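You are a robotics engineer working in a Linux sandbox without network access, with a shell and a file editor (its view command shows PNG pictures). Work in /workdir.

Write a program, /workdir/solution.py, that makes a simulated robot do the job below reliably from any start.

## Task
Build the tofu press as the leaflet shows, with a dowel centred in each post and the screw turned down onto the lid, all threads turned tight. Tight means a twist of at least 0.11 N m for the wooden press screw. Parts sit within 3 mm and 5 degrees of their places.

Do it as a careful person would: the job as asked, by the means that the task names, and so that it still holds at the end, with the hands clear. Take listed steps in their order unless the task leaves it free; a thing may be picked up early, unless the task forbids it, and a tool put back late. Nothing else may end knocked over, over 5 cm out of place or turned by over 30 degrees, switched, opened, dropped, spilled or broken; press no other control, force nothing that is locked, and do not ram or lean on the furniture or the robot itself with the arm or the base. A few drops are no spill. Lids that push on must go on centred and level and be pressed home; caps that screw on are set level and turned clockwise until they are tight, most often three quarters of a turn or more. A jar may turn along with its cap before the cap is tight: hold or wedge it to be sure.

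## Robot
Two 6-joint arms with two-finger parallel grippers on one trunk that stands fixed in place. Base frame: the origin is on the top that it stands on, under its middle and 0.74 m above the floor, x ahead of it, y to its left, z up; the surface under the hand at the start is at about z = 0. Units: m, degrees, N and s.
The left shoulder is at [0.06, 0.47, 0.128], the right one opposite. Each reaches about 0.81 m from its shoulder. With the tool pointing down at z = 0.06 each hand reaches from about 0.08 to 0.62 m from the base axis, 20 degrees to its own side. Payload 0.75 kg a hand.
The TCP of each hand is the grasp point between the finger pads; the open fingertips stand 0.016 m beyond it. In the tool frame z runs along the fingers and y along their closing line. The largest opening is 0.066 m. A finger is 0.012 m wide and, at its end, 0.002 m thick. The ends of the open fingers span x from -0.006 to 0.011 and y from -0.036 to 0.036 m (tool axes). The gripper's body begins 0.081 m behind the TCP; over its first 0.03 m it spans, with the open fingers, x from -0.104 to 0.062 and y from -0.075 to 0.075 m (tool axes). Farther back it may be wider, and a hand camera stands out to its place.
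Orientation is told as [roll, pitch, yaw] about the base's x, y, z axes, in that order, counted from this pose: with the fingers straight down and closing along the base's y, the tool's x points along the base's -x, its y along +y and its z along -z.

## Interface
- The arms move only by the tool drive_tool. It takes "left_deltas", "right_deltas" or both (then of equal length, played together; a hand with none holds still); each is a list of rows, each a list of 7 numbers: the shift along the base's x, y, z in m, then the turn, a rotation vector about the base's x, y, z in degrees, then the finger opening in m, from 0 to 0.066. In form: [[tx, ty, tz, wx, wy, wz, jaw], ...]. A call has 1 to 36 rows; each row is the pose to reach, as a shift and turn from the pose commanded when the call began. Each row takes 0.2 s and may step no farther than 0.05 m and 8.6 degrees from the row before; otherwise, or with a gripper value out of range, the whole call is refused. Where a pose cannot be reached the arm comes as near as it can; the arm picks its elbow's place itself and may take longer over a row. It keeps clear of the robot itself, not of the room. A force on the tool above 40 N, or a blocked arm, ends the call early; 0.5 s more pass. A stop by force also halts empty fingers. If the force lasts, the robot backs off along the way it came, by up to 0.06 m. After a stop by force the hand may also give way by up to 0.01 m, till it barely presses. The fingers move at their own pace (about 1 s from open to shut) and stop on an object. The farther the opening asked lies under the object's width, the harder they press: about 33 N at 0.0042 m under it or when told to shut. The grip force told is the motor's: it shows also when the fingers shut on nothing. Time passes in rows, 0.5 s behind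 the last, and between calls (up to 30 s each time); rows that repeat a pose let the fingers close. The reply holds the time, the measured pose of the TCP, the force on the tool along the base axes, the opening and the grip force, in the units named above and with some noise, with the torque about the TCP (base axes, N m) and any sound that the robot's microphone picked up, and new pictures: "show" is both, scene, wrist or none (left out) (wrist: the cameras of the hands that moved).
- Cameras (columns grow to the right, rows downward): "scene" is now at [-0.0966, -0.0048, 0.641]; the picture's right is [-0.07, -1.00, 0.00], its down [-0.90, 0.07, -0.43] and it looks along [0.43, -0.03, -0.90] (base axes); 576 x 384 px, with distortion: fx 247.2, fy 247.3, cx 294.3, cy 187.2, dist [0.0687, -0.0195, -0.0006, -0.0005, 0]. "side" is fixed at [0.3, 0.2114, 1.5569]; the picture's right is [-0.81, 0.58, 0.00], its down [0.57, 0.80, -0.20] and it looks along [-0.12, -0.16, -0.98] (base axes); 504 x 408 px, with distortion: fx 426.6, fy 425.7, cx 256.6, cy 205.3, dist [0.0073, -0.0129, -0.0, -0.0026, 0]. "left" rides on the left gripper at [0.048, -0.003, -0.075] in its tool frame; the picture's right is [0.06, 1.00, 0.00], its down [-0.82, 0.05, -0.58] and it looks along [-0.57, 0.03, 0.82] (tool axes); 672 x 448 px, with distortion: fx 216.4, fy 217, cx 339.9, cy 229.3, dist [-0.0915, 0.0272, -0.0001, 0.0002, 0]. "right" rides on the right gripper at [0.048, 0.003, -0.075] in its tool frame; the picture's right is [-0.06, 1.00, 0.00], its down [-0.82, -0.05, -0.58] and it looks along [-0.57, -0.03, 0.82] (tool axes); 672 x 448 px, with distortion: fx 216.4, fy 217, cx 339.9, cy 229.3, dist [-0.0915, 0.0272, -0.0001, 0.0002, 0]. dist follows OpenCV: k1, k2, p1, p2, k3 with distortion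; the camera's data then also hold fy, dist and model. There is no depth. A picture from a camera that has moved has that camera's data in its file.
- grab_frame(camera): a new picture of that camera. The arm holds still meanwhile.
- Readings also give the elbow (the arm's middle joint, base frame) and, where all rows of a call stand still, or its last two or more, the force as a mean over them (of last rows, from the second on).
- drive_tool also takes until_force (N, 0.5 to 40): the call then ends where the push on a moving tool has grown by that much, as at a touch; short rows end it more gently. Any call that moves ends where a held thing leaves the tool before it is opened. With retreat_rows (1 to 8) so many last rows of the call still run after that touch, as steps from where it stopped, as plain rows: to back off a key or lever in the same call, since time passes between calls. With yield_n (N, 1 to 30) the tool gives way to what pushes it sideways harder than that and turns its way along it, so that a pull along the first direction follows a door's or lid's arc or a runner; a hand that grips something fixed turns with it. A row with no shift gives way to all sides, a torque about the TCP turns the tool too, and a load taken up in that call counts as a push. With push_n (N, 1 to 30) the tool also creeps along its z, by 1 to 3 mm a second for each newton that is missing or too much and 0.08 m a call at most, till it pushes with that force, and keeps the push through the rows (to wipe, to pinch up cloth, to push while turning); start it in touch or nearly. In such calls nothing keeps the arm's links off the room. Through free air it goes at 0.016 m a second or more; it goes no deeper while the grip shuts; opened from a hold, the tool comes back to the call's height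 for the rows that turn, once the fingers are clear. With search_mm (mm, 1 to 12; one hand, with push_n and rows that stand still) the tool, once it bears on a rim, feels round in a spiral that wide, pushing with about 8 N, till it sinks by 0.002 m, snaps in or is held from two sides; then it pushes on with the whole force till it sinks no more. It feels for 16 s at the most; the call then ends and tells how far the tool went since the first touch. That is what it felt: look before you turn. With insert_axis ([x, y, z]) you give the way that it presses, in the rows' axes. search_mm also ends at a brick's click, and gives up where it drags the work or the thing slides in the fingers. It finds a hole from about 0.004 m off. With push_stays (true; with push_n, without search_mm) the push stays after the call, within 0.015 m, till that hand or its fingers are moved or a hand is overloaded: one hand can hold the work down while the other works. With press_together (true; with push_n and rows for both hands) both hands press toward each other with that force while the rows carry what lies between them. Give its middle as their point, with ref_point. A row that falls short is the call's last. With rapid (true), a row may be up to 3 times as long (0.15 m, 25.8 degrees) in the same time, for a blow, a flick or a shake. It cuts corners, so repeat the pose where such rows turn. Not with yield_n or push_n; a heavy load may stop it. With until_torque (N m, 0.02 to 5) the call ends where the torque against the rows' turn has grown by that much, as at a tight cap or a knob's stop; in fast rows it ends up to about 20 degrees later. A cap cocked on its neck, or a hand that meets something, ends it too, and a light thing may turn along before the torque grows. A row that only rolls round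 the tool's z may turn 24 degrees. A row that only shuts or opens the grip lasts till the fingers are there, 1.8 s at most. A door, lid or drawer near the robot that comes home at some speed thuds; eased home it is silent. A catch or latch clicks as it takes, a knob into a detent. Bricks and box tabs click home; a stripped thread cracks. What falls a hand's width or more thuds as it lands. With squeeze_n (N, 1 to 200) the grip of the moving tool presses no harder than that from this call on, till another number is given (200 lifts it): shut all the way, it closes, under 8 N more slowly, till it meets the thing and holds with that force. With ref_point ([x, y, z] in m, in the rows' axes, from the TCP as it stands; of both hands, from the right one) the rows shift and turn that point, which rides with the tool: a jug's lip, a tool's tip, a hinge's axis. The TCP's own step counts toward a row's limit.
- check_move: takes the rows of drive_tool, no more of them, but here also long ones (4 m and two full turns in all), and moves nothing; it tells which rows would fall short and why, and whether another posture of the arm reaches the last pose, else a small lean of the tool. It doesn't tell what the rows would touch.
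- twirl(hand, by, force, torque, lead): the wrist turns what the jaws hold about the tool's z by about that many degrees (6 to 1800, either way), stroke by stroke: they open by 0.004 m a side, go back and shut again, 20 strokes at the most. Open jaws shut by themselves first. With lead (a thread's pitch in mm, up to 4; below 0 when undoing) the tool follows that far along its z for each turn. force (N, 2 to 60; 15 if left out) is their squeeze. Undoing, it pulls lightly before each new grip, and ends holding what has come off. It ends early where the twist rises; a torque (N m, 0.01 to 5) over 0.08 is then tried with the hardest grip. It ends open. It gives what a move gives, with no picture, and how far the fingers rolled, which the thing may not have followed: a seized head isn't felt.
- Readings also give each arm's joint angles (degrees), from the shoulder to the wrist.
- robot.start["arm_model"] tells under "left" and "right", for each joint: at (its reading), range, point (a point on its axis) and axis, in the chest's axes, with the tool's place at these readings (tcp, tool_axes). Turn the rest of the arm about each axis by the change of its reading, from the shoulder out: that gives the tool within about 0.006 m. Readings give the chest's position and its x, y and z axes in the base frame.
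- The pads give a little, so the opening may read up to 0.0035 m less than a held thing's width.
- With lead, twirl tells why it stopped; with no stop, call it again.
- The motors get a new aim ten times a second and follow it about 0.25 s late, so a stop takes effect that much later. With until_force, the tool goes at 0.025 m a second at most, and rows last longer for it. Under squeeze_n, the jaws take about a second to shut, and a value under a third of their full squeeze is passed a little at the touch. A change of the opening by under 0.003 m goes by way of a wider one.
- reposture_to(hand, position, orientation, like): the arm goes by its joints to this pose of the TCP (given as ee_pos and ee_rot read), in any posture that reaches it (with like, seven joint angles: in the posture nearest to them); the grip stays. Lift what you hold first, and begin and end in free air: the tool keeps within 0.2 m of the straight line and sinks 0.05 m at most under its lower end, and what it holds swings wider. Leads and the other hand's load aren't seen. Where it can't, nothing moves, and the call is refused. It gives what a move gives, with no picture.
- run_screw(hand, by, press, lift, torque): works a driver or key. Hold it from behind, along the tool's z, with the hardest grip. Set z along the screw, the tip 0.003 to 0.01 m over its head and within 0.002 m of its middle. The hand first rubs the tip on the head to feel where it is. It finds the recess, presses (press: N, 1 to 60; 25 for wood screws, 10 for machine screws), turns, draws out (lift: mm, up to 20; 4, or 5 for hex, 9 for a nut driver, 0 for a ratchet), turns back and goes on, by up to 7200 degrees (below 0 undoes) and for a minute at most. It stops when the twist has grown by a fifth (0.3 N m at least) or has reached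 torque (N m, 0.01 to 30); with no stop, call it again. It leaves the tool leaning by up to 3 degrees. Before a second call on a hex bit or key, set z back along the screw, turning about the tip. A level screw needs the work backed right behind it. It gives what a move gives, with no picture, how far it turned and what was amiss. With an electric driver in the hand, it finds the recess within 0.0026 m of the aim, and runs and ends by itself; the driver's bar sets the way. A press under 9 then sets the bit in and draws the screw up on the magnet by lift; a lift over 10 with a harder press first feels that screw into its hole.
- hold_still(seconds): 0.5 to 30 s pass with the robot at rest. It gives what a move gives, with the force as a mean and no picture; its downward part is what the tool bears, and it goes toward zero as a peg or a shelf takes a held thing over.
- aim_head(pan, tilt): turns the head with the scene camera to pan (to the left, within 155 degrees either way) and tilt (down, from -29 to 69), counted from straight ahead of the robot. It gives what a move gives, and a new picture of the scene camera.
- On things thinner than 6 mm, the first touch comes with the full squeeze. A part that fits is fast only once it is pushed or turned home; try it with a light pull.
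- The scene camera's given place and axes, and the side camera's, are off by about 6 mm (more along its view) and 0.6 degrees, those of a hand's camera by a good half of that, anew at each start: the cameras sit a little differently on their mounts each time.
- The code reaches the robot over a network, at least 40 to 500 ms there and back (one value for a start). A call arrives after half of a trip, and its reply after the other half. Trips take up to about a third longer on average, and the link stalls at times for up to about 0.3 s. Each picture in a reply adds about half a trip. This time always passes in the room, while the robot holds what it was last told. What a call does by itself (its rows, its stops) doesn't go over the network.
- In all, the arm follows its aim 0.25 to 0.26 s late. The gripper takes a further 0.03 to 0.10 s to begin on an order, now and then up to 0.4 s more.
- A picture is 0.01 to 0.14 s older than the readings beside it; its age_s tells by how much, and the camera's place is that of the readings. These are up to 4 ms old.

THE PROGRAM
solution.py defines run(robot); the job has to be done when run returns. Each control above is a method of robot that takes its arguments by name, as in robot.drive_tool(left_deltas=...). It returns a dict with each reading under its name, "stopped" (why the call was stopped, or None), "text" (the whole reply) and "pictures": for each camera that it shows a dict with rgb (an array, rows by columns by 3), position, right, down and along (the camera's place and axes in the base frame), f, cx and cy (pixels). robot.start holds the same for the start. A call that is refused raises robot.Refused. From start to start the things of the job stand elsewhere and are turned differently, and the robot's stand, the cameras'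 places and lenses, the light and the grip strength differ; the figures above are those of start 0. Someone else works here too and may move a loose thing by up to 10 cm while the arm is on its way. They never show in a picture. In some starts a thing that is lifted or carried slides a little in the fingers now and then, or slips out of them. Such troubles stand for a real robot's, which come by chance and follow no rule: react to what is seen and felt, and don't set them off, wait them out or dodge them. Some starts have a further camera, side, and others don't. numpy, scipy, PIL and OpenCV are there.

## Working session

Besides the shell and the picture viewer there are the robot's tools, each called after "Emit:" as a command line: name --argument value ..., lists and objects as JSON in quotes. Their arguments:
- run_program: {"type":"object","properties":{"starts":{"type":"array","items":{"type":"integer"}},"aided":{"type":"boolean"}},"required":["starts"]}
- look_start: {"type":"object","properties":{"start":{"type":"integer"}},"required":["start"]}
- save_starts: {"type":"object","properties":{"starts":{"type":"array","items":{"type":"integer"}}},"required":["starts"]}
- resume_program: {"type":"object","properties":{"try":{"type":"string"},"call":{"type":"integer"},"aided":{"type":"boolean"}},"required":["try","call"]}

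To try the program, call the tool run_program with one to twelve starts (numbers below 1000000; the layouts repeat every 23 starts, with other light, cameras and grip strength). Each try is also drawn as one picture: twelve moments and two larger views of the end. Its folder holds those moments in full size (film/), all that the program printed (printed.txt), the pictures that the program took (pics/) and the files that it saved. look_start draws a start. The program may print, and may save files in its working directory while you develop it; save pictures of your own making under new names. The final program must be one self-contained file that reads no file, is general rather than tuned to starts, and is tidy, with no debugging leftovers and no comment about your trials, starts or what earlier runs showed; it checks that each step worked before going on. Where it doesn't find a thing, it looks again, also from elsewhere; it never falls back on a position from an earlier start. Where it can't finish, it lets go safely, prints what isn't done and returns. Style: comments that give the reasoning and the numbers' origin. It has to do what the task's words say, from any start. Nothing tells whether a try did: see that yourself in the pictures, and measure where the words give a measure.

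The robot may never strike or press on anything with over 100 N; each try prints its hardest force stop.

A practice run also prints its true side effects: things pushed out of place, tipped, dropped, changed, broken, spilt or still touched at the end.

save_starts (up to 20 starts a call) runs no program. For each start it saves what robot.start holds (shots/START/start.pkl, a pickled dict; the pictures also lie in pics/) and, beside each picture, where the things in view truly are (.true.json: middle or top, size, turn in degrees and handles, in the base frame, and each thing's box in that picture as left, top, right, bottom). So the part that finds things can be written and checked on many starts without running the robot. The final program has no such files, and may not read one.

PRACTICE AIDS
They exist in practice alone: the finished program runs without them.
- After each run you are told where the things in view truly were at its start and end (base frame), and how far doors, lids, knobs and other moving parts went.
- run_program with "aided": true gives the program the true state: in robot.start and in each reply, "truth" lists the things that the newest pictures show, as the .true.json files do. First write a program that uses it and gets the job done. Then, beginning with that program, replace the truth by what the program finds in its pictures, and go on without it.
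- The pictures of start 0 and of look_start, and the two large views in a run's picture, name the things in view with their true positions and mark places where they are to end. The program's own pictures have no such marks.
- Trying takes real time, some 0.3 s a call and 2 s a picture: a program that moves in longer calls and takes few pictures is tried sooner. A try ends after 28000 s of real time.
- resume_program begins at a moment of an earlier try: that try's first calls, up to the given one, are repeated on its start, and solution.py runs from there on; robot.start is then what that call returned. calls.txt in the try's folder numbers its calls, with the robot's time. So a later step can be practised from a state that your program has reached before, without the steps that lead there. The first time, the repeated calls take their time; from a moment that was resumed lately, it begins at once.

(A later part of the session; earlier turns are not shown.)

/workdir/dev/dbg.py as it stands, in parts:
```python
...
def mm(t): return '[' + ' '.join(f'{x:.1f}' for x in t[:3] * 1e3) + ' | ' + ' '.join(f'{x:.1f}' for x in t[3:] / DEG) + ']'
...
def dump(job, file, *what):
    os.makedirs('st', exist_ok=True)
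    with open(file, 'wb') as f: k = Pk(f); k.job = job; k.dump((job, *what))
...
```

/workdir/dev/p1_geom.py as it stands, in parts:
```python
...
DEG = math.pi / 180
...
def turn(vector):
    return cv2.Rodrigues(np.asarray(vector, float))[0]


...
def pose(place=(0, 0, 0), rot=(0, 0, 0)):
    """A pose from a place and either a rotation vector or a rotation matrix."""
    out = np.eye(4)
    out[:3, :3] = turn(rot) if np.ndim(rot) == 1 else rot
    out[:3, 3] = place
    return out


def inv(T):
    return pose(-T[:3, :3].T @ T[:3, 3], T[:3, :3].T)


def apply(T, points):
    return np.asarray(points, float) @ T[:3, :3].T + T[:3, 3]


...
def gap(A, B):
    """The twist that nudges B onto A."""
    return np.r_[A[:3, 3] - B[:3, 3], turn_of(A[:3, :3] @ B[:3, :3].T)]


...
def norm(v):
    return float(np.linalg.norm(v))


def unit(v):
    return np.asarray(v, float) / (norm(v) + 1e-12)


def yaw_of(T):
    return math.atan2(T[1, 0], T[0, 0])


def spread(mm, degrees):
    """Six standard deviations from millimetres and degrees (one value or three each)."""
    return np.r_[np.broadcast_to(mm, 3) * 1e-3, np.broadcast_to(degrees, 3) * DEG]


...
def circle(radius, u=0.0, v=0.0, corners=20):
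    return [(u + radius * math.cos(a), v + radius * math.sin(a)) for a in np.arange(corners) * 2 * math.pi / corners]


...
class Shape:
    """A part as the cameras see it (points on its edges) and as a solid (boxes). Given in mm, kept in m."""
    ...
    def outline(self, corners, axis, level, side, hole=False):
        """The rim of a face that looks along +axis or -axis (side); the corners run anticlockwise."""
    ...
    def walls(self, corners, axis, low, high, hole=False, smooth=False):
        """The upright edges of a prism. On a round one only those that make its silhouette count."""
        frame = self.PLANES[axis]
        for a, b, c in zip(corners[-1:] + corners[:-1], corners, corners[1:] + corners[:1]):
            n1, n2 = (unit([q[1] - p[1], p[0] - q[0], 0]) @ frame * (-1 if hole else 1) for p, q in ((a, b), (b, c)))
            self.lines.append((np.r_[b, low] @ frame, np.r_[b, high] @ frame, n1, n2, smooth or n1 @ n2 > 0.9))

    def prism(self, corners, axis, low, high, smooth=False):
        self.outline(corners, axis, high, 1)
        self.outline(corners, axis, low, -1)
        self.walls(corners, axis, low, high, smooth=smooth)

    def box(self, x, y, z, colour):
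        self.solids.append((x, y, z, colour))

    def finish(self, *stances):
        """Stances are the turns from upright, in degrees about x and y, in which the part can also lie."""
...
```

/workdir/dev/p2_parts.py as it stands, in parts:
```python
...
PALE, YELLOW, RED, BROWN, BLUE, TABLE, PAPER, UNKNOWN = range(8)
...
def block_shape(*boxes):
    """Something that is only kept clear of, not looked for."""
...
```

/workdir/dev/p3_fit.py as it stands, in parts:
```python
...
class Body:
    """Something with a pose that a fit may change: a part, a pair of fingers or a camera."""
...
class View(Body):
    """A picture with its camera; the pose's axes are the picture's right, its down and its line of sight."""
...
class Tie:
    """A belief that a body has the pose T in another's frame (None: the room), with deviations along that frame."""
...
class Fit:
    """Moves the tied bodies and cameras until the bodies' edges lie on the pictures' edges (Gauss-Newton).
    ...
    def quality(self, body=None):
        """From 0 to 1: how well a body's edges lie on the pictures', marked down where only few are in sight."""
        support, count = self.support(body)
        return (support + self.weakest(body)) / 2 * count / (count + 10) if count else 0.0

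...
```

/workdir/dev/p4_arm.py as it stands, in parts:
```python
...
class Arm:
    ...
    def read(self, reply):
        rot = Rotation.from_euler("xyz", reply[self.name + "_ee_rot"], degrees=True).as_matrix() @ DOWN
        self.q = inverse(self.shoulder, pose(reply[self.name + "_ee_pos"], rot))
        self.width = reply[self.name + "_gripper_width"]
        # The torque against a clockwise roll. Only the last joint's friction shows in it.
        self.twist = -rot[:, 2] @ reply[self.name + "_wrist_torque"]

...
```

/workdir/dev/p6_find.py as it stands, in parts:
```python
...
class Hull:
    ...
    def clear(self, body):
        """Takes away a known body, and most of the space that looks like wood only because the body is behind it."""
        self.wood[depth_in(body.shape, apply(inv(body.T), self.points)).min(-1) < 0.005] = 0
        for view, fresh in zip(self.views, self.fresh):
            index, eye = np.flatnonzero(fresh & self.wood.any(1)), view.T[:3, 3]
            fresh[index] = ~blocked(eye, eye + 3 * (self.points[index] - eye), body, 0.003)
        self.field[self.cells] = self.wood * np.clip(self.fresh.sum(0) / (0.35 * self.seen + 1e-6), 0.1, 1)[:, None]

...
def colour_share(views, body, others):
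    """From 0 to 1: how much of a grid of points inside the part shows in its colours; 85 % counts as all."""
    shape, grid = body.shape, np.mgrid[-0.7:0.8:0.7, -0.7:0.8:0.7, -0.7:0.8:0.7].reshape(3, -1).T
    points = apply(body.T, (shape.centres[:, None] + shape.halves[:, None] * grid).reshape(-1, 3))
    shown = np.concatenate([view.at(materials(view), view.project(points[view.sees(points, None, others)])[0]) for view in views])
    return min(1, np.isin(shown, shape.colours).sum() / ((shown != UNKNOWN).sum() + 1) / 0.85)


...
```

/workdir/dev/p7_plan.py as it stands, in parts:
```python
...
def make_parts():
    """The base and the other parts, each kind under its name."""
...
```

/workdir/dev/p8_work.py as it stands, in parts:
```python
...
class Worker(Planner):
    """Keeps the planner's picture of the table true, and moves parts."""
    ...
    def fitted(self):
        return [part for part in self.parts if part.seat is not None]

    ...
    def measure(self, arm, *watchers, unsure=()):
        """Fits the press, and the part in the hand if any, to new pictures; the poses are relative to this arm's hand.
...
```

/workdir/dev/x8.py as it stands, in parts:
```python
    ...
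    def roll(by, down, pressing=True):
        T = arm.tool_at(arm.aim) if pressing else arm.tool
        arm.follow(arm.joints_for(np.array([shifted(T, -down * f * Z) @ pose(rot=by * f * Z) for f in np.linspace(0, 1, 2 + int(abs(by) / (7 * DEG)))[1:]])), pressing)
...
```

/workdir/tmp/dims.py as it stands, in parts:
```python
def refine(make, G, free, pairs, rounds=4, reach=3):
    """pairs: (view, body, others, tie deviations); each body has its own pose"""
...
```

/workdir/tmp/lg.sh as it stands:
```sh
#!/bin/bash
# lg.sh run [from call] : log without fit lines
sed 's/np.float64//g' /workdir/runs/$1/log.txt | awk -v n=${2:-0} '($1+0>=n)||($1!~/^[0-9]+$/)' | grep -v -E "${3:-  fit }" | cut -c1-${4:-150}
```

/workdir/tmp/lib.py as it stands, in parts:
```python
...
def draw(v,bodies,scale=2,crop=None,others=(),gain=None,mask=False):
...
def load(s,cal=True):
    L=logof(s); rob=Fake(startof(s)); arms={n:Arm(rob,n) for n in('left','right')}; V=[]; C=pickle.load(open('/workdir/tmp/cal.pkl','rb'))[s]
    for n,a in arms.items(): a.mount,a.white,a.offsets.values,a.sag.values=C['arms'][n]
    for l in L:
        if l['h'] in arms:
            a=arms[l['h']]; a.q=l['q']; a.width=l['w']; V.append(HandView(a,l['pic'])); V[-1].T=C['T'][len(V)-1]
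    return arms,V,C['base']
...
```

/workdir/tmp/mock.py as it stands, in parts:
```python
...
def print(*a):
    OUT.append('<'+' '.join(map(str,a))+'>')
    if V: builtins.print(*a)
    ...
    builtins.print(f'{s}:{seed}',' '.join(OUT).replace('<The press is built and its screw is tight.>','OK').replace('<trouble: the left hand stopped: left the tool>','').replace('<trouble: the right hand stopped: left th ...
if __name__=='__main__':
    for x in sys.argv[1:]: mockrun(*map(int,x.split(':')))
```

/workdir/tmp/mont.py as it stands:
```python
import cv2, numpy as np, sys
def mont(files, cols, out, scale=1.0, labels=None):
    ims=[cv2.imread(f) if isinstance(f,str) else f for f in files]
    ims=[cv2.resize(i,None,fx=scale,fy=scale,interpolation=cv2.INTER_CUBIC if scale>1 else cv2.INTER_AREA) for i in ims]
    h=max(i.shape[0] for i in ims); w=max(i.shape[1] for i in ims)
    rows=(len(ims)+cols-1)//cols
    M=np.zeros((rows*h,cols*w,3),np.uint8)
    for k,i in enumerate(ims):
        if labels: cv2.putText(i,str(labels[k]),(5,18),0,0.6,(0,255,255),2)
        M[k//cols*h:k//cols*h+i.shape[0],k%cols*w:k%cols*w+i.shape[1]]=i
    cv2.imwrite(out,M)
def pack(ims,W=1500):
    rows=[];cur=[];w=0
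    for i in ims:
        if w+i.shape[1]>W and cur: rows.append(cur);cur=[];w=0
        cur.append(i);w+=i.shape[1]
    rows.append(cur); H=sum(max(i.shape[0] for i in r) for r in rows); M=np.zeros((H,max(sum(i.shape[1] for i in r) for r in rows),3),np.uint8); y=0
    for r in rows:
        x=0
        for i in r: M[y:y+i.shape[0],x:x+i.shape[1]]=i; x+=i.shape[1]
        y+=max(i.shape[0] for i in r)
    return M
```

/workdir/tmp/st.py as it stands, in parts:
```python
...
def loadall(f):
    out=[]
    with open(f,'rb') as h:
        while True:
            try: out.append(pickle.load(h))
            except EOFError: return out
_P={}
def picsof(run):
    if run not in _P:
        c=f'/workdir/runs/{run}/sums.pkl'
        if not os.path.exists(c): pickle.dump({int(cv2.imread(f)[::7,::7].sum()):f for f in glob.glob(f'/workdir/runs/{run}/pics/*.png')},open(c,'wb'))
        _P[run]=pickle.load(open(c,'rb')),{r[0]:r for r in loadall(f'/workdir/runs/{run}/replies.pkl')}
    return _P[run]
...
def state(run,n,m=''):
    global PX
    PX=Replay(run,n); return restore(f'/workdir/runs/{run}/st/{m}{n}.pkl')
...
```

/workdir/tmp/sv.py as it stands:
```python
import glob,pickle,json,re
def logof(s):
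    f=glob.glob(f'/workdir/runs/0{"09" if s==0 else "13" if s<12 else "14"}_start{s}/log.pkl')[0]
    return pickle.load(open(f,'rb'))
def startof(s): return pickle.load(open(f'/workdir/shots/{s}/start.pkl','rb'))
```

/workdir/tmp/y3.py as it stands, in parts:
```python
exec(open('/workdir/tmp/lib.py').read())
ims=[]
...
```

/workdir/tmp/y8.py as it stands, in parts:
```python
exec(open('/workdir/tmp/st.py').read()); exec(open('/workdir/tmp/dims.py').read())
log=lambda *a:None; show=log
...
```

```bash
cd /workdir; cat > tmp/z3.py <<'EOF'
exec(open('/workdir/tmp/st.py').read())
for f in sorted(glob.glob('/workdir/runs/02[1-9]*/replies.pkl')):
    last=None; out=[]
    for n,name,kw,o in loadall(f):
        for t in o.get('truth') or []:
            if 'base' in t['name']:
                p=np.r_[np.array(t['centre'][:2])*1e3,t['yaw']]
                if last is None or np.abs(p-last).max()>4: out.append(f"{n}:{p[0]:.0f},{p[1]:.0f},{p[2]:.0f}"); last=p
    print(f.split('/')[3],' '.join(out))
EOF
timeout 300 python3 tmp/z3.py 2>&1 | tail -22 | cut -c1-250; tmp/lg.sh 025_start23 44 'MARK|home|again|slow|found' 150 | awk '$1<=135' | grep -v "fit base"; tmp/lg.sh 025_start24 96 'MARK|home|again|slow|found' 150 | awk '$1<=121' | grep -v "fit base"
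```

```text
021_start1 1:359,14,119 53:257,1,-179 244:257,-2,180
021_start10 1:290,34,12 53:276,5,2
021_start3 1:199,-27,5 53:236,2,4
023_start1 1:359,14,119
024_start10 1:290,34,12
024_start13 1:306,32,149
024_start20 1:400,-5,-77
025_start23 1:371,-27,7 53:278,-14,-6 54:273,-12,-6 72:273,-5,-5 73:282,55,-6 128:259,-10,-1
025_start24 1:359,14,119 49:302,61,119 103:240,-2,171 214:242,-4,176
025_start25 1:389,17,79 86:326,21,41 87:313,12,26 144:259,-13,-3
025_start26 1:199,-27,5 49:248,48,4 50:253,56,4 104:245,-3,-1
025_start33 1:290,34,12 53:264,-8,-2
025_start36 1:306,31,149 53:254,-5,-178
46 86s survey [10, 10] [365.5  -26.85  20.09]
48 119s   fit own 0.94 0 [1.4 -0.6 1.3 | 0.1 0.3 -0.2]
50 121s   fit own 0.92 0 [1.1 -0.2 1.5 | 0.1 0.3 0.0]
51 123s at grasp base [0.0 -0.6 0.6 | -0.1 -0.2 0.0]
57 132s   fit own 0.93 0 [3.3 -2.4 1.1 | 0.1 0.3 0.6]
57 132s DRAGGED right [17.1 -6.5 -0.9 | -0.1 -0.3 -5.4]
60 142s   fit own 0.94 0 [0.9 -0.4 1.2 | 0.1 0.3 0.0]
62 144s   fit own 0.92 0 [1.1 -0.3 1.4 | 0.1 0.3 -0.0]
63 146s at grasp base [-0.1 -0.5 0.9 | -0.1 -0.2 0.1]
69 153s   fit own 0.93 0 [0.1 -0.9 1.3 | 0.2 0.3 0.9]
69 153s DRAGGED right [15.6 -6.1 -1.2 | -0.2 -0.3 -4.6]
72 163s   fit own 0.93 0 [0.2 -4.0 1.3 | 0.1 0.3 -0.0]
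74 164s   fit own 0.09 29 [0.0 0.0 0.0 | 0.0 0.0 0.0]
74 164s PRINT trouble: the press isn't where it was
120 252s survey [9, 9] [277.44  56.29  20.01]
123 271s   fit own 0.93 0 [2.4 -1.1 1.8 | 0.1 -0.3 -0.3]
125 273s   fit own 0.92 0 [-0.7 -0.0 2.1 | -0.0 -0.2 -0.0]
126 275s at grasp base [-0.9 -0.7 1.9 | 0.0 -0.3 -0.1]
132 283s   fit own 0.93 0 [-1.6 0.5 2.0 | 0.1 -0.2 0.5]
132 283s DRAGGED right [1.1 -3.4 -2.0 | -0.1 0.2 -0.6]
134 291s PLAN long side left 4.88 cost 0.0 [ 0.   45.05 45.  ]
96 214s survey [9, 9] [297.94  60.85  20.07]
98 229s   fit own 0.93 0 [1.9 1.2 0.6 | -0.0 0.2 0.1]
100 231s   fit own 0.9 0 [0.7 0.1 0.8 | -0.0 0.3 0.0]
101 233s at grasp base [-0.8 -0.0 0.2 | -0.2 0.1 -0.1]
107 244s   fit own 0.79 2 [3.6 -4.4 1.1 | -0.2 0.4 7.3]
107 244s DRAGGED left [-14.0 -1.1 -1.1 | 0.2 -0.3 -8.0]
111 259s   fit own 0.93 0 [0.5 0.8 0.7 | -0.2 -0.0 -0.1]
113 261s   fit own 0.91 0 [0.1 0.4 1.1 | -0.3 -0.1 0.0]
114 263s at grasp base [-0.7 0.9 0.0 | -0.1 -0.1 0.2]
120 270s   fit own 0.89 0 [-0.5 2.8 1.2 | -0.2 -0.0 2.9]
120 270s DRAGGED left [-13.9 -1.2 -1.4 | 0.2 0.1 -7.1]
```

```bash
cd /workdir; for r in runs/02[1345]_*; do echo -n "$(basename $r): "; awk '/ grip /{g=1; s=$0; sub(/.*grip /,"",s); gsub(/[\[\]|]/," ",s); n=split(s,a," "); o=n-7; m=0; for(i=1;i<=6;i++){v=a[o+i]; if(v<0)v=-v; if(v>m)m=v}; name=a[1]; if(m>3.5) printf("lift-%s(%.0f) ",name,m)} /fit held/{ if(g){s=$0; gsub(/[\[\]|]/," ",s); n=split(s,a," "); m=0; for(i=n-5;i<=n;i++){v=a[i]; if(v<0)v=-v; if(v>m)m=v}; if(m>2.5) printf("carry-%s@%s(%.0f) ",name,$1,m); g=0}}' $r/log.txt; echo; done; grep -h "  ! " runs/0*/log.txt | cut -c1-170
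```

```text
021_start1: carry-dowel@353(3) 
021_start10: 
021_start3: carry-long@99(5) carry-short@134(5) carry-short@165(6) carry-lid@197(6) carry-post@274(3) 
023_start1: 
024_start10: 
024_start13: 
024_start20: 
025_start23: 
025_start24: carry-long@249(5) carry-short@325(3) lift-short(8) carry-short@363(8) lift-post(4) carry-dowel@575(4) 
025_start25: 
025_start26: carry-long@124(3) 
025_start33: 
025_start36: 
205 417s    ! drive_tool stopped in row 11 (left hand): the arm was blocked (upper arm on something outside); the commanded pose is now the measured one None None
53 140s    ! drive_tool stopped in row 10 (right hand): the held thing left the tool; the commanded pose is now the measured one None None
961 1765s    ! drive_tool stopped in row 18 (left hand): the arm was blocked (upper arm on something outside); the commanded pose is now the measured one None None
```

```bash
cd /workdir; ls runs/025_start26 runs/025_start26/film | head -40; ls runs/025_start26/ov | tail -32 | tr '\n' ' '
```

```text
runs/025_start26:
calls.txt
film
film.png
follow.pkl
log.txt
ov
pics
printed.txt
replies.pkl
solution.py
st

runs/025_start26/film:
00_0s.png
01_46s.png
02_92s.png
03_199s.png
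04_282s.png
05_403s.png
06_569s.png
07_787s.png
08_1027s.png
09_1277s.png
10_1496s.png
11_1684s.png
0574_fit.jpg 0578_fit.jpg 0581_fit.jpg 0586_fit.jpg 0586_seat.jpg 0590_fit.jpg 0590_seat.jpg 0592_fit.jpg 0592_seat.jpg 0597_fit.jpg 0600_fit.jpg 0603_fit.jpg 0608_fit.jpg 0608_seat.jpg 0612_spot.jpg 0614_spot.jpg 0707_spot.jpg 0709_spot.jpg 0713_grip.jpg 0719_fit.jpg 0722_fit.jpg 0727_fit.jpg 0740_fit.jpg 0740_seat.jpg 0755_fit.jpg 0755_seat.jpg 0772_fit.jpg 0772_seat.jpg 0787_fit.jpg 0787_seat.jpg 0819_fit.jpg 0819_seat.jpg 
```

```bash
cd /workdir; cat > tmp/z4.py <<'EOF'
exec(open('/workdir/tmp/st.py').read())
ims=[]
for run,n in (('025_start26',709),('025_start26',713),('025_start26',739),('025_start26',740),('025_start26',818),('025_start26',819)):
    S,R=picsof(run); (c,p),=R[n][3]['pictures'].items(); im=cv2.imread(S[p['rgb']]); im=cv2.convertScaleAbs(im,alpha=240/np.percentile(im,99.5))
    t=[t for t in R[n][3]['truth'] if 'screw' in t['name']][0]; b=t.get('box')
    print(n,c,t)
    w=np.array(b) if b else np.array([200,100,470,370]); cx,cy=int((w[0]+w[2])/2),int((w[1]+w[3])/2)
    if not b and n in(740,819): cx,cy=336,190
    x0=max(0,cx-110);y0=max(0,cy-110); ims.append(cv2.resize(im[y0:y0+220,x0:x0+220],(500,500),interpolation=cv2.INTER_CUBIC))
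cv2.imwrite('/workdir/tmp/a.png',np.vstack([np.hstack(ims[:3]),np.hstack(ims[3:])]))
EOF
timeout 300 python3 tmp/z4.py 2>&1 | tail -8 | cut -c1-250
```

```text
709 right {'name': 'wooden press screw', 'centre': [0.162, -0.348, 0.039], 'size': [0.044, 0.044, 0.078], 'yaw': 177.0, 'tilt': 0, 'foot_top_z': [0.0, 0.078]}
713 right {'name': 'wooden press screw', 'centre': [0.161, -0.349, 0.079], 'size': [0.044, 0.044, 0.078], 'yaw': 177.0, 'tilt': 0, 'foot_top_z': [0.04, 0.119]}
739 right {'name': 'wooden press screw', 'centre': [0.246, -0.006, 0.18], 'size': [0.044, 0.044, 0.078], 'yaw': 179.0, 'tilt': 0, 'foot_top_z': [0.141, 0.219]}
740 left {'name': 'wooden press screw', 'centre': [0.246, -0.006, 0.18], 'size': [0.044, 0.044, 0.078], 'yaw': 179.0, 'tilt': 0, 'foot_top_z': [0.141, 0.219]}
818 right {'name': 'wooden press screw', 'centre': [0.246, -0.006, 0.155], 'size': [0.044, 0.044, 0.078], 'yaw': 127.0, 'tilt': 0, 'foot_top_z': [0.116, 0.194]}
819 left {'name': 'wooden press screw', 'centre': [0.246, -0.006, 0.155], 'size': [0.044, 0.044, 0.078], 'yaw': 127.0, 'tilt': 0, 'foot_top_z': [0.116, 0.194]}
```

View /workdir/tmp/a.png

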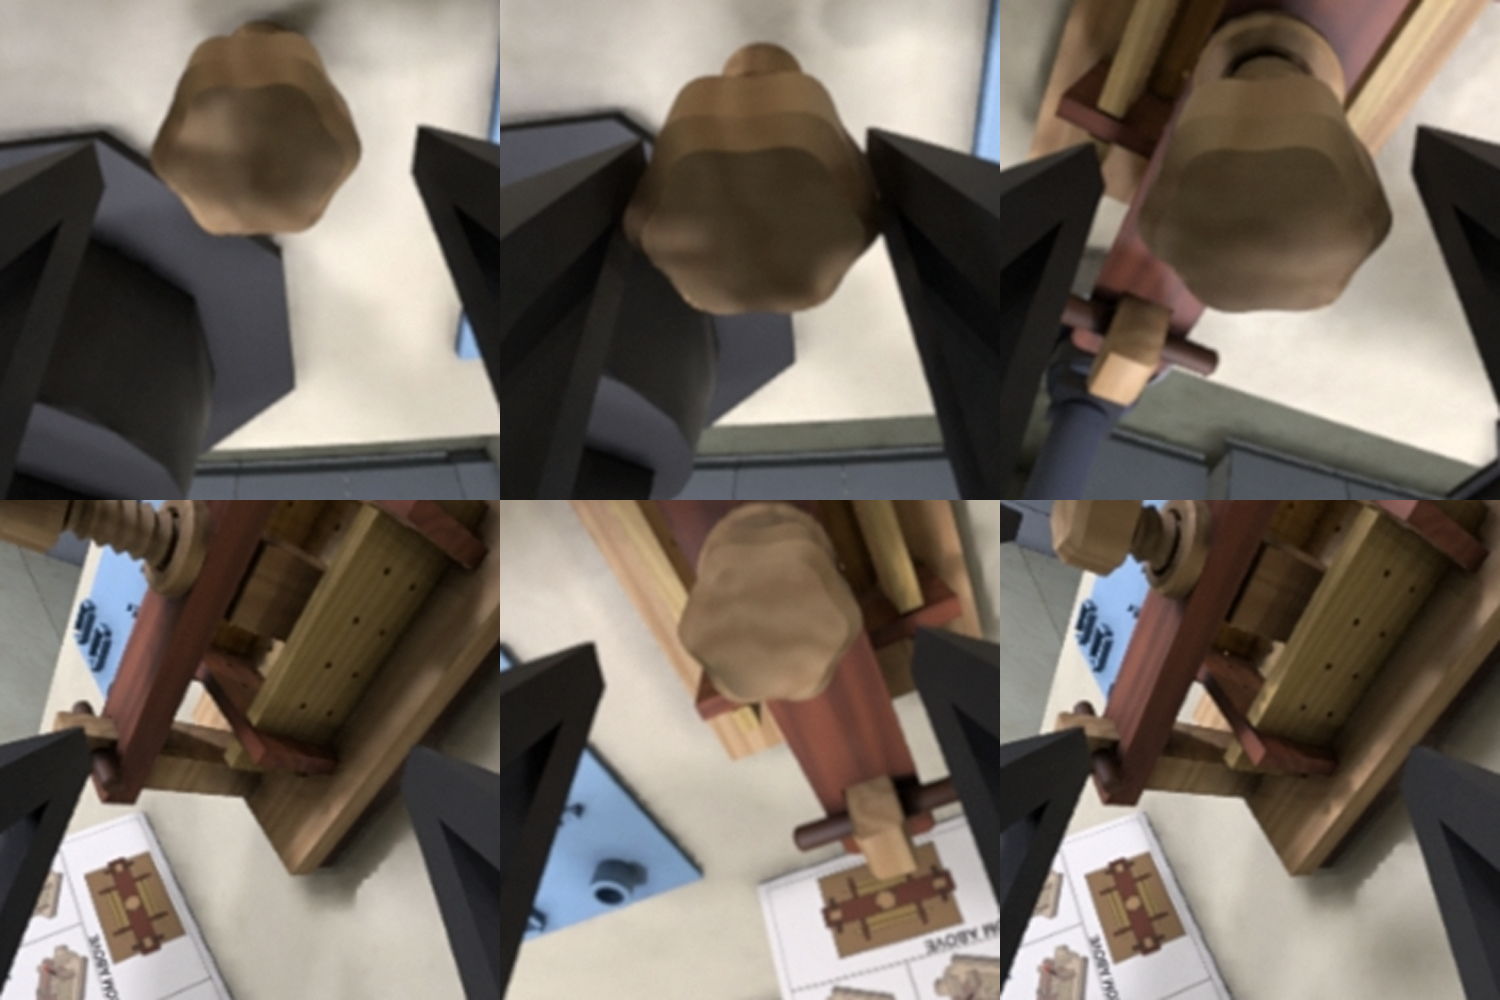

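```bash
cd /workdir; cat tmp/dims.py; grep -n "def draw" -A14 tmp/lib.py
```

```text
def refine(make, G, free, pairs, rounds=4, reach=3):
    """pairs: (view, body, others, tie deviations); each body has its own pose"""
    G=dict(G)
    for r in range(rounds):
        sh=make(G); dP=[]
        for k in free:
            for d in (1e-4,-1e-4):
                s2=make({**G,k:G[k]+d})
                if len(s2.points)==len(sh.points): dP.append((s2.points-sh.points)/d); break
            else: raise Exception(k)
        dP=np.stack(dP,-1); N=np.eye(len(free))/25; p=np.zeros(len(free)); qs=[]
        for views,b,others in pairs:
            b.shape=sh; ft=Fit(views,[b],[Tie(b,None,b.T,spread(8,3))],others,(reach+1,reach,2)); qs.append(ft.support(b)[0])
            n=len(free); A=np.zeros((6+n,6+n)); A[:6,:6]=np.diag(1/spread(8,3)**2); g=np.zeros(6+n)
            for v in views:
                e=Edges(v,b,[b]+list(others),reach)
                if not len(e.index): continue
                apart,wt,sl,pts=e.match(1.3 if r<rounds-2 else 0.9)
                Jm=np.c_[sl,np.cross(pts-b.T[:3,3],sl),np.einsum('ni,nik->nk',sl@b.T[:3,:3],dP[e.index])]
                A+=Jm.T@(wt[:,None]*Jm); g+=Jm.T@(wt*apart)
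            K=A[6:,:6]@np.linalg.inv(A[:6,:6]); N+=A[6:,6:]-K@A[:6,6:]; p+=g[6:]-K@g[:6]
        C=np.linalg.inv(N); d=C@p
        for k,x in zip(free,d): G[k]+=x
        if r in(0,rounds-1): print(r,'sup %.3f'%np.mean(qs),{k:f'{G[k]:.2f}~{s:.2f}' for k,s in zip(free,np.sqrt(np.diag(C)))})
    return G
10:def draw(v,bodies,scale=2,crop=None,others=(),gain=None,mask=False):
11-    im=v.rgb[...,::-1]; im=cv2.convertScaleAbs(im,alpha=gain or 230/np.percentile(im,99))
12-    if mask: im[v.hidden,2]=np.minimum(im[v.hidden,2].astype(int)+70,255)
13-    im=cv2.resize(im,None,fx=scale,fy=scale,interpolation=cv2.INTER_CUBIC); allp=[]
14-    for b in bodies:
15-        e=Edges(v,b,list(bodies)+list(others),2)
16-        if not len(e.index): continue
17-        w=e.match(0.9)[1]/e.share; allp.append(e.pixels)
18-        for p,k in zip(e.pixels,w): cv2.circle(im,tuple(int(x) for x in ((p+0.5)*scale-0.5)*16),14,(0,255,0) if k>0.4 else (255,0,255),-1,cv2.LINE_AA,4)
19-    if crop and allp:
20-        P=np.vstack(allp); lo=np.maximum(P.min(0)-crop,0)*scale; hi=(P.max(0)+crop)*scale
21-        im=im[int(lo[1]):int(hi[1]),int(lo[0]):int(hi[0])]
22-    return im
23-def truthof(s):
24-    out=[]
```

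```bash
cd /workdir; cat > tmp/z5.py <<'EOF'
exec(open('/workdir/tmp/st.py').read())
def log(*a): pass
def show(*a): pass
D=[]
for s in (23,24,25,26,33,36):
    run=f'025_start{s}'; L=open(f'/workdir/runs/{run}/log.txt').read().splitlines()
    ns=[int(l.split()[0]) for l in L if 'SEAT screw' in l][:7]
    fs=sorted(int(os.path.basename(f)[1:-4]) for f in glob.glob(f'/workdir/runs/{run}/st/i*.pkl'))
    for n in ns:
        k=max(f for f in fs if f<n); J,name,a=state(run,k,'i'); os.chdir('/workdir/tmp'); part=a[0]
        views=Worker.measure(J,*a[1:],unsure=[part])
        S,R=picsof(run); tr=R[k+1][3]['truth']; t=[t for t in tr if 'screw' in t['name']][0]; b=[t for t in tr if 'base' in t['name']][0]
        beam=J.kinds['beam'][0]
        T=pose(apply(beam.T,[0,0,t['centre'][2]-0.1352]),J.base.T[:3,:3]@turn((t['yaw']-b['yaw'])*DEG*Z))
        for v in views: v.arm=None; v.screens=[(x.T,x.shape.solids) for x in v.screens]; v.__class__=View
        D.append((run,k,[dict(v.__dict__) for v in views],T,J.base.T@part.seat,[(p.name,p.T) for p in [J.base]+J.fitted() if p is not part],tr))
    _P.clear()
pickle.dump(D,open('/workdir/tmp/screwset.pkl','wb')); print(len(D))
EOF
timeout 500 python3 tmp/z5.py 2>&1 | tail -8 | cut -c1-250
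```

```text
34
```

```bash
cd /workdir; cat > tmp/z6.py <<'EOF'
exec(open('/workdir/tmp/st.py').read()); exec(open('/workdir/tmp/dims.py').read())
src=open('/workdir/tmp/lib.py').read(); exec(src[src.index('def draw'):src.index('def truthof')])
base,kinds=make_parts(); SH={k:v[0].shape for k,v in kinds.items()}; SH['base']=base.shape
def loadset():
    out=[]
    for run,k,vs,T,Tb,oth,tr in pickle.load(open('/workdir/tmp/screwset.pkl','rb')):
        views=[]
        for d in vs:
            v=View.__new__(View); v.__dict__.update(d); v.screens=[Body(t,block_shape(*[b[:3] for b in so])) for t,so in d['screens']]; views.append(v)
        out.append((run,k,views,T,Tb,[Body(t,SH[n]) for n,t in oth]))
    return out
def make(G):
    s=Shape(); s.SPACING=2.5; a=np.arange(48)*7.5*DEG
    r=G['r']+G['a']*np.cos(6*a)+G['b']*np.cos(12*a)
    out=lambda r:list(zip(r*np.cos(a),r*np.sin(a)))
    s.prism(out(r),'z',G['lo'],G['hi'],smooth=True); s.outline(out(r*G['k']/20),'z',39,1)
    s.outline(circle(G['sr']),'z',-39,-1); s.walls(circle(G['sr']),'z',-39,17,smooth=True)
    s.box((-13,13),(-13,13),(17,38),PALE); s.box((-7.5,7.5),(-7.5,7.5),(-39,17),PALE)
    return s.finish()
G0=dict(r=20.7,a=1.3,b=0.0,lo=17,hi=34,k=17.5,sr=11.6)
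if __name__=='__main__':
    D=loadset(); ims=[]
    for run,k,views,T,Tb,oth in D[0:34:6]:
        for v in views: ims.append(cv2.resize(draw(v,[Body(T,make(G0))],4,12,oth),(330,330)))
    cv2.imwrite('/workdir/tmp/a.png',pack(ims,1980))
EOF
timeout 500 python3 tmp/z6.py 2>&1 | tail -8 | cut -c1-250
```

```text
(no output)
```

View /workdir/tmp/a.png

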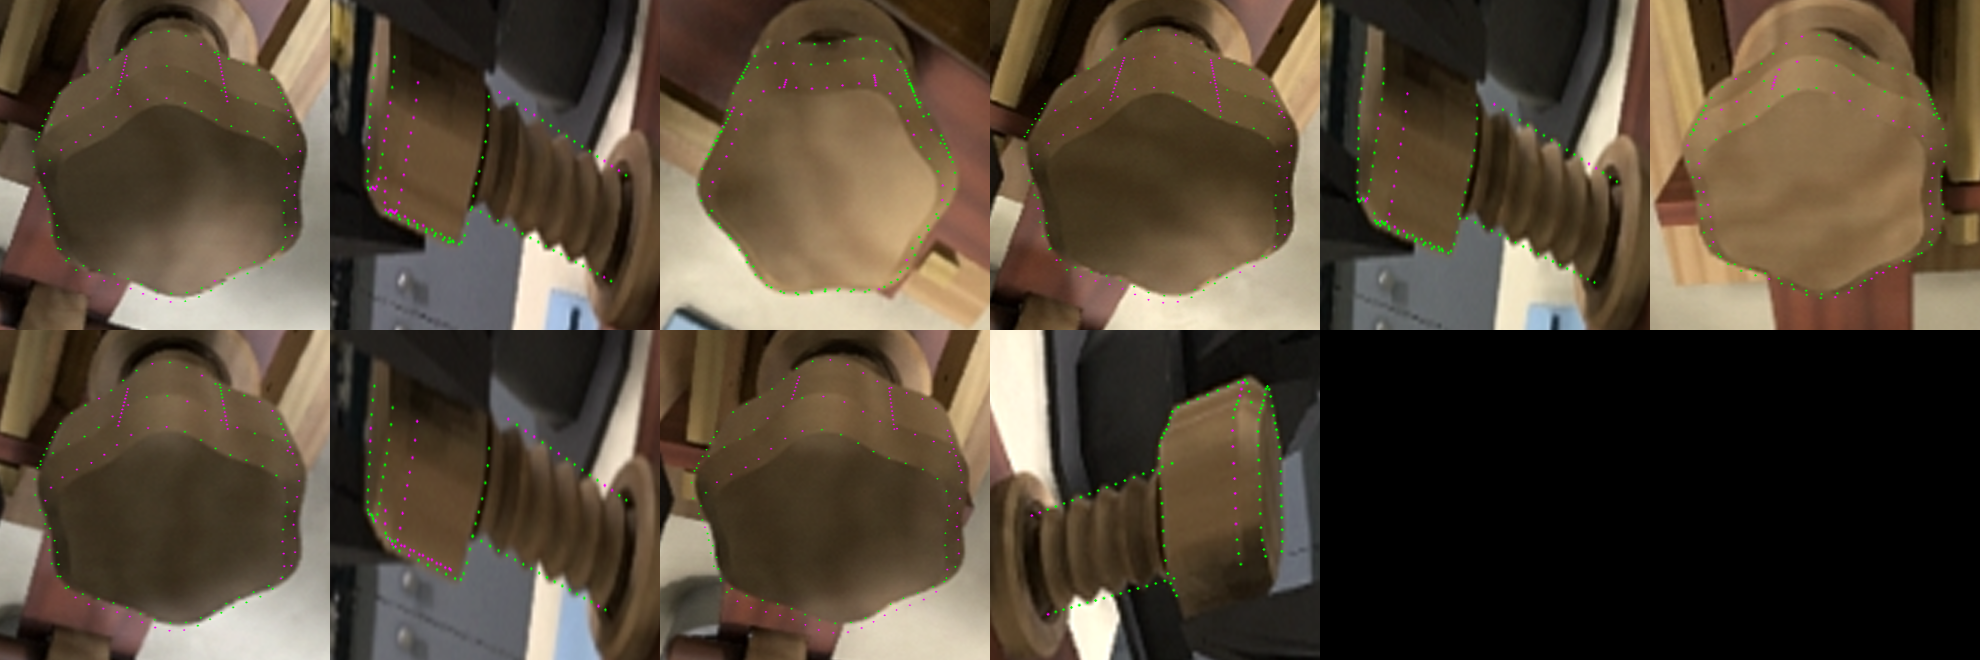

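```bash
cd /workdir; cat > tmp/z7.py <<'EOF'
exec(open('/workdir/tmp/z6.py').read().split("if __name__")[0])
def make(G):
    s=Shape(); s.SPACING=30; a=np.arange(48)*7.5*DEG
    r=G['r']+G['a']*np.cos(6*a)+G['b']*np.cos(12*a)
    C=np.c_[r*np.cos(a),r*np.sin(a)]; k=G['k']/20
    s.outline(list(C),'z',G['lo'],-1)
    for p,q in zip(C,np.roll(C,-1,0)):
        out=unit([q[1]-p[1],p[0]-q[0],0]); sl=unit(out*5+Z*2.6)
        s.lines+=[(np.r_[p,G['hi']],np.r_[q,G['hi']],out,sl,True),(np.r_[k*p,39],np.r_[k*q,39],Z,sl,False)]
    s.SPACING=3.5
    s.walls([c for c,x in zip(C,a) if np.cos(6*x)>0.1],'z',G['lo'],G['hi'],smooth=True)
    s.outline(circle(G['sr']),'z',-39,-1); s.walls(circle(G['sr']),'z',-39,17,smooth=True)
    s.box((-13,13),(-13,13),(17,38),PALE); s.box((-7.5,7.5),(-7.5,7.5),(-39,17),PALE)
    return s.finish()
D=loadset()
pairs=[(views,Body(T,None),oth) for run,k,views,T,Tb,oth in D]
G=refine(make,G0,['r','a','b','lo','hi','k','sr'],pairs,rounds=5)
sh=make(G)
for name,shape in (('old',SH['screw']),('new',sh)):
    E=[];Q=[]
    for run,k,views,T,Tb,oth in D:
        b=Body(T,shape); f=Fit(views,[b],[Tie(b,None,T,spread(2,2))],oth,(5,3,2)); Q.append(f.quality(b)*colour_share(views,b,oth)); E.append(gap(b.T,T)/spread(1,1))
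    print(name,np.round(np.sort(Q)[::4],2),np.mean(E,0),np.std(E,0))
EOF
timeout 550 python3 tmp/z7.py 2>&1 | tail -8 | cut -c1-250
```

```text
                                                                                                     ~~~~~~~~~~~~^^^^^^^^^^^^^
  File "solution.py", line 1127, in colour_share
    shown = np.concatenate([view.at(materials(view), view.project(points[view.sees(points, None, others)])[0]) for view in views])
                                    ~~~~~~~~~^^^^^^
  File "solution.py", line 951, in materials
    index = np.clip((hue - view.arm.white + 1) * 100, 0, 199).astype(int)
                           ^^^^^^^^^^^^^^
AttributeError: 'NoneType' object has no attribute 'white'
```

```bash
cd /workdir; sed -i 's/\*colour_share(views,b,oth)//' tmp/z7.py; timeout 550 python3 tmp/z7.py 2>&1 | tail -8 | cut -c1-250
```

```text
0 sup 0.740 {'r': '20.75~0.03', 'a': '1.35~0.02', 'b': '-0.01~0.02', 'lo': '16.63~0.05', 'hi': '34.26~0.11', 'k': '17.07~0.03', 'sr': '11.36~0.04'}
4 sup 0.831 {'r': '20.73~0.03', 'a': '1.33~0.02', 'b': '-0.01~0.02', 'lo': '16.63~0.06', 'hi': '34.29~0.11', 'k': '16.35~0.03', 'sr': '10.83~0.04'}
old [0.64 0.66 0.67 0.67 0.69 0.7  0.72 0.74 0.78] [ 0.29  0.07 -0.68  0.42  0.11  0.06] [0.5  0.38 0.37 0.61 0.38 0.61]
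new [0.62 0.68 0.7  0.73 0.74 0.74 0.76 0.78 0.81] [ 0.24 -0.11  0.51  0.18  0.16 -0.09] [0.38 0.33 0.39 0.38 0.41 0.41]
```

```bash
cd /workdir; cat > tmp/z8.py <<'EOF'
exec(open('/workdir/tmp/z7.py').read().split("D=loadset()")[0])
D=loadset()
for run,k,views,T,Tb,oth in D:
    g=gap(Tb,T@pose(rot=Z*round(yaw_of(inv(T)@Tb)/(60*DEG))*60*DEG)); J=state(run,k,'i')[0]
    for v,a in zip(views,J.arms[::-1]): v.arm=a
    print(run[-2:],k,mm(g),round(colour_share(views,Body(T,SH['screw']),oth),2),len(views),end=' ;; ' if k%2 else '\n')
EOF
timeout 550 python3 tmp/z8.py 2>&1 | tail -40 | cut -c1-250; grep -h "SEAT screw" runs/025_start24/log.txt | cut -c1-100 | head -4
```

```text
23 683 [0.7 0.9 1.3 | 0.7 -0.4 -0.3] 0.89 2 ;; 23 699 [1.1 0.3 1.9 | 1.1 0.3 -0.8] 0.97 2 ;; 23 716 [0.3 0.8 1.3 | 1.0 0.2 -0.5] 0.95 2
23 733 [0.6 0.0 0.2 | 0.8 -0.1 -1.4] 0.94 2 ;; 23 830 [-0.2 0.1 0.7 | 1.0 -0.2 26.4] 1 2
24 731 [-0.2 -0.0 0.9 | 0.3 -0.1 -0.3] 0.75 2 ;; 24 783 [0.3 0.0 -0.5 | 1.0 0.3 0.6] 1 1 ;; 24 785 [-0.5 0.5 -0.4 | -0.5 0.1 -0.1] 1 1 ;; 24 787 [-0.4 0.7 -0.5 | -0.4 -0.0 0.3] 1 1 ;; 24 800 [-0.5 0.6 0.8 | 0.2 0.1 -0.5] 0.93 2
24 816 [1.4 0.5 -0.1 | 0.4 0.2 -0.5] 0.76 2
24 832 [0.6 0.3 0.8 | 0.1 0.1 -1.5] 0.93 2
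25 792 [-0.5 -1.2 -0.5 | -0.6 -0.6 -1.1] 0.72 2
25 844 [0.1 -1.0 -1.3 | 0.4 0.3 -1.0] 1 1
25 846 [-0.4 0.0 -1.0 | -0.1 0.2 -1.1] 1 1
25 859 [1.1 0.9 -2.5 | -0.1 -0.1 -0.4] 0.76 2 ;; 25 874 [0.5 -0.1 0.9 | 0.6 0.1 -1.3] 0.7 2
25 926 [0.2 -0.4 -0.4 | 0.4 0.7 -0.6] 1 1
25 928 [-0.7 0.0 -0.1 | -0.2 -0.6 -0.7] 1 1
26 738 [1.2 0.5 0.7 | 1.5 -1.2 0.6] 0.88 2
26 753 [0.7 0.0 0.4 | 0.4 0.1 -0.3] 0.78 2 ;; 26 770 [0.4 0.6 1.1 | 1.1 0.2 -0.3] 0.91 2
26 785 [0.5 -0.3 0.4 | 0.9 0.1 -0.3] 0.83 2 ;; 26 817 [-0.7 -1.1 3.2 | 1.1 -0.0 -1.5] 1 2 ;; 33 593 [0.1 0.4 -0.1 | 0.7 -1.1 -0.6] 0.89 2 ;; 33 608 [1.1 -0.4 1.3 | 0.8 -0.2 -0.6] 0.75 2
33 625 [0.0 0.1 0.9 | 0.9 -0.3 -0.2] 0.74 2 ;; 33 642 [-0.5 -0.3 -0.3 | 0.4 -0.4 -0.6] 0.73 2
33 698 [-1.2 -0.1 0.3 | 0.6 -0.1 -1.2] 1 2
36 550 [0.7 -0.8 -0.2 | -0.4 -1.0 -0.3] 0.94 2
36 567 [1.1 0.0 -1.6 | 0.8 0.1 -0.6] 0.89 2 ;; 36 583 [0.4 0.4 -0.5 | 1.2 0.5 -0.6] 0.8 2 ;; 36 598 [-0.6 1.3 1.6 | 1.3 0.2 -1.2] 0.81 2
36 711 [1.4 3.6 -3.0 | 1.5 -0.2 20.0] 1 2 ;; 
733 1368s SEAT screw 0.44 [0.7 -0.1 23.7 | -0.6 0.9 34.6] err [-0.6  0.5 -1.3]
784 1482s SEAT screw 0.7 [0.7 -0.5 23.5 | 0.0 -0.5 33.9] err [-0.2  0.3 -1.5]
786 1483s SEAT screw 0.76 [0.4 -0.5 23.5 | 0.2 -0.3 34.3] err [-0.4  0.  -1.5]
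788 1485s SEAT screw 0.72 [0.5 -0.7 23.4 | -0.1 -0.4 34.3] err [-0.1 -0.  -1.6]
```

```bash
cd /workdir; cat > tmp/z9.py <<'EOF'
exec(open('/workdir/tmp/st.py').read())
E={}
for run,k,vs,T,Tb,oth,tr in pickle.load(open('/workdir/tmp/screwset.pkl','rb')):
    B=oth[0][1]; b=[t for t in tr if 'base' in t['name']][0]; row={}
    for n,t in oth[1:]:
        c=[x for x in tr if x['name'].split()[-1]==n.split()[-1] and n.split()[0] in x['name']]
        if not c: continue
        e=min(((t[:3,3]-B[:3,3])-(np.array(x['centre'])-b['centre']) for x in c),key=norm)*1e3
        if norm(e)<10: row[n+('+' if t[0,3]>B[0,3] else '-')*(n in('post','dowel'))]=e
    for s in '+-':
        if 'dowel'+s in row and 'post'+s in row: row['d-p'+s]=row['dowel'+s]-row['post'+s]
    for n,e in row.items(): E.setdefault((n,len(vs)),[]).append(e)
for n,e in sorted(E.items()):
    if 'side' not in n[0]: print(n,len(e),np.mean(e,0),np.std(e,0),np.abs(e).max(0))
EOF
timeout 550 python3 tmp/z9.py 2>&1 | tail -40 | cut -c1-250
```

```text
('beam', 1) 7 [-0.42 -0.03 -1.  ] [0.11 0.51 0.27] [0.59 0.91 1.47]
('beam', 2) 27 [-0.66 -0.04 -0.7 ] [0.86 0.64 0.23] [2.41 1.38 1.22]
('d-p+', 1) 7 [-0.85  0.17  1.01] [0.51 0.85 0.07] [1.31 1.29 1.13]
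('d-p+', 2) 27 [-0.84  0.86  0.87] [0.98 0.89 0.44] [2.41 2.83 1.5 ]
('d-p-', 1) 7 [-1.24  0.06 -0.57] [0.29 0.53 0.36] [1.65 0.97 1.04]
('d-p-', 2) 27 [-0.81  0.4  -0.49] [0.81 0.7  0.23] [2.45 1.5  1.04]
('dowel+', 1) 7 [-0.97  0.92  0.62] [0.57 0.85 0.59] [1.62 1.63 1.38]
('dowel+', 2) 27 [-0.69  1.36  0.21] [1.36 0.55 0.58] [3.18 2.11 1.26]
('dowel-', 1) 7 [-1.39 -1.07 -2.02] [0.25 1.08 0.3 ] [1.82 2.85 2.47]
('dowel-', 2) 27 [-0.91 -0.3  -1.25] [0.83 1.07 0.43] [3.31 2.69 1.98]
('lid', 1) 7 [-0.54  0.4  -1.42] [0.64 0.36 0.21] [1.23 1.12 1.84]
('lid', 2) 27 [ 0.03  0.8  -0.98] [1.13 1.18 0.92] [2.31 4.19 2.01]
('post+', 1) 7 [-0.13  0.75 -0.39] [0.15 0.51 0.65] [0.36 1.64 1.2 ]
('post+', 2) 27 [ 0.15  0.49 -0.67] [0.71 0.67 0.6 ] [1.54 1.93 1.48]
('post-', 1) 7 [-0.15 -1.13 -1.45] [0.39 0.58 0.35] [0.67 2.11 1.9 ]
('post-', 2) 27 [-0.11 -0.7  -0.76] [0.41 0.68 0.41] [0.86 1.81 1.6 ]
```

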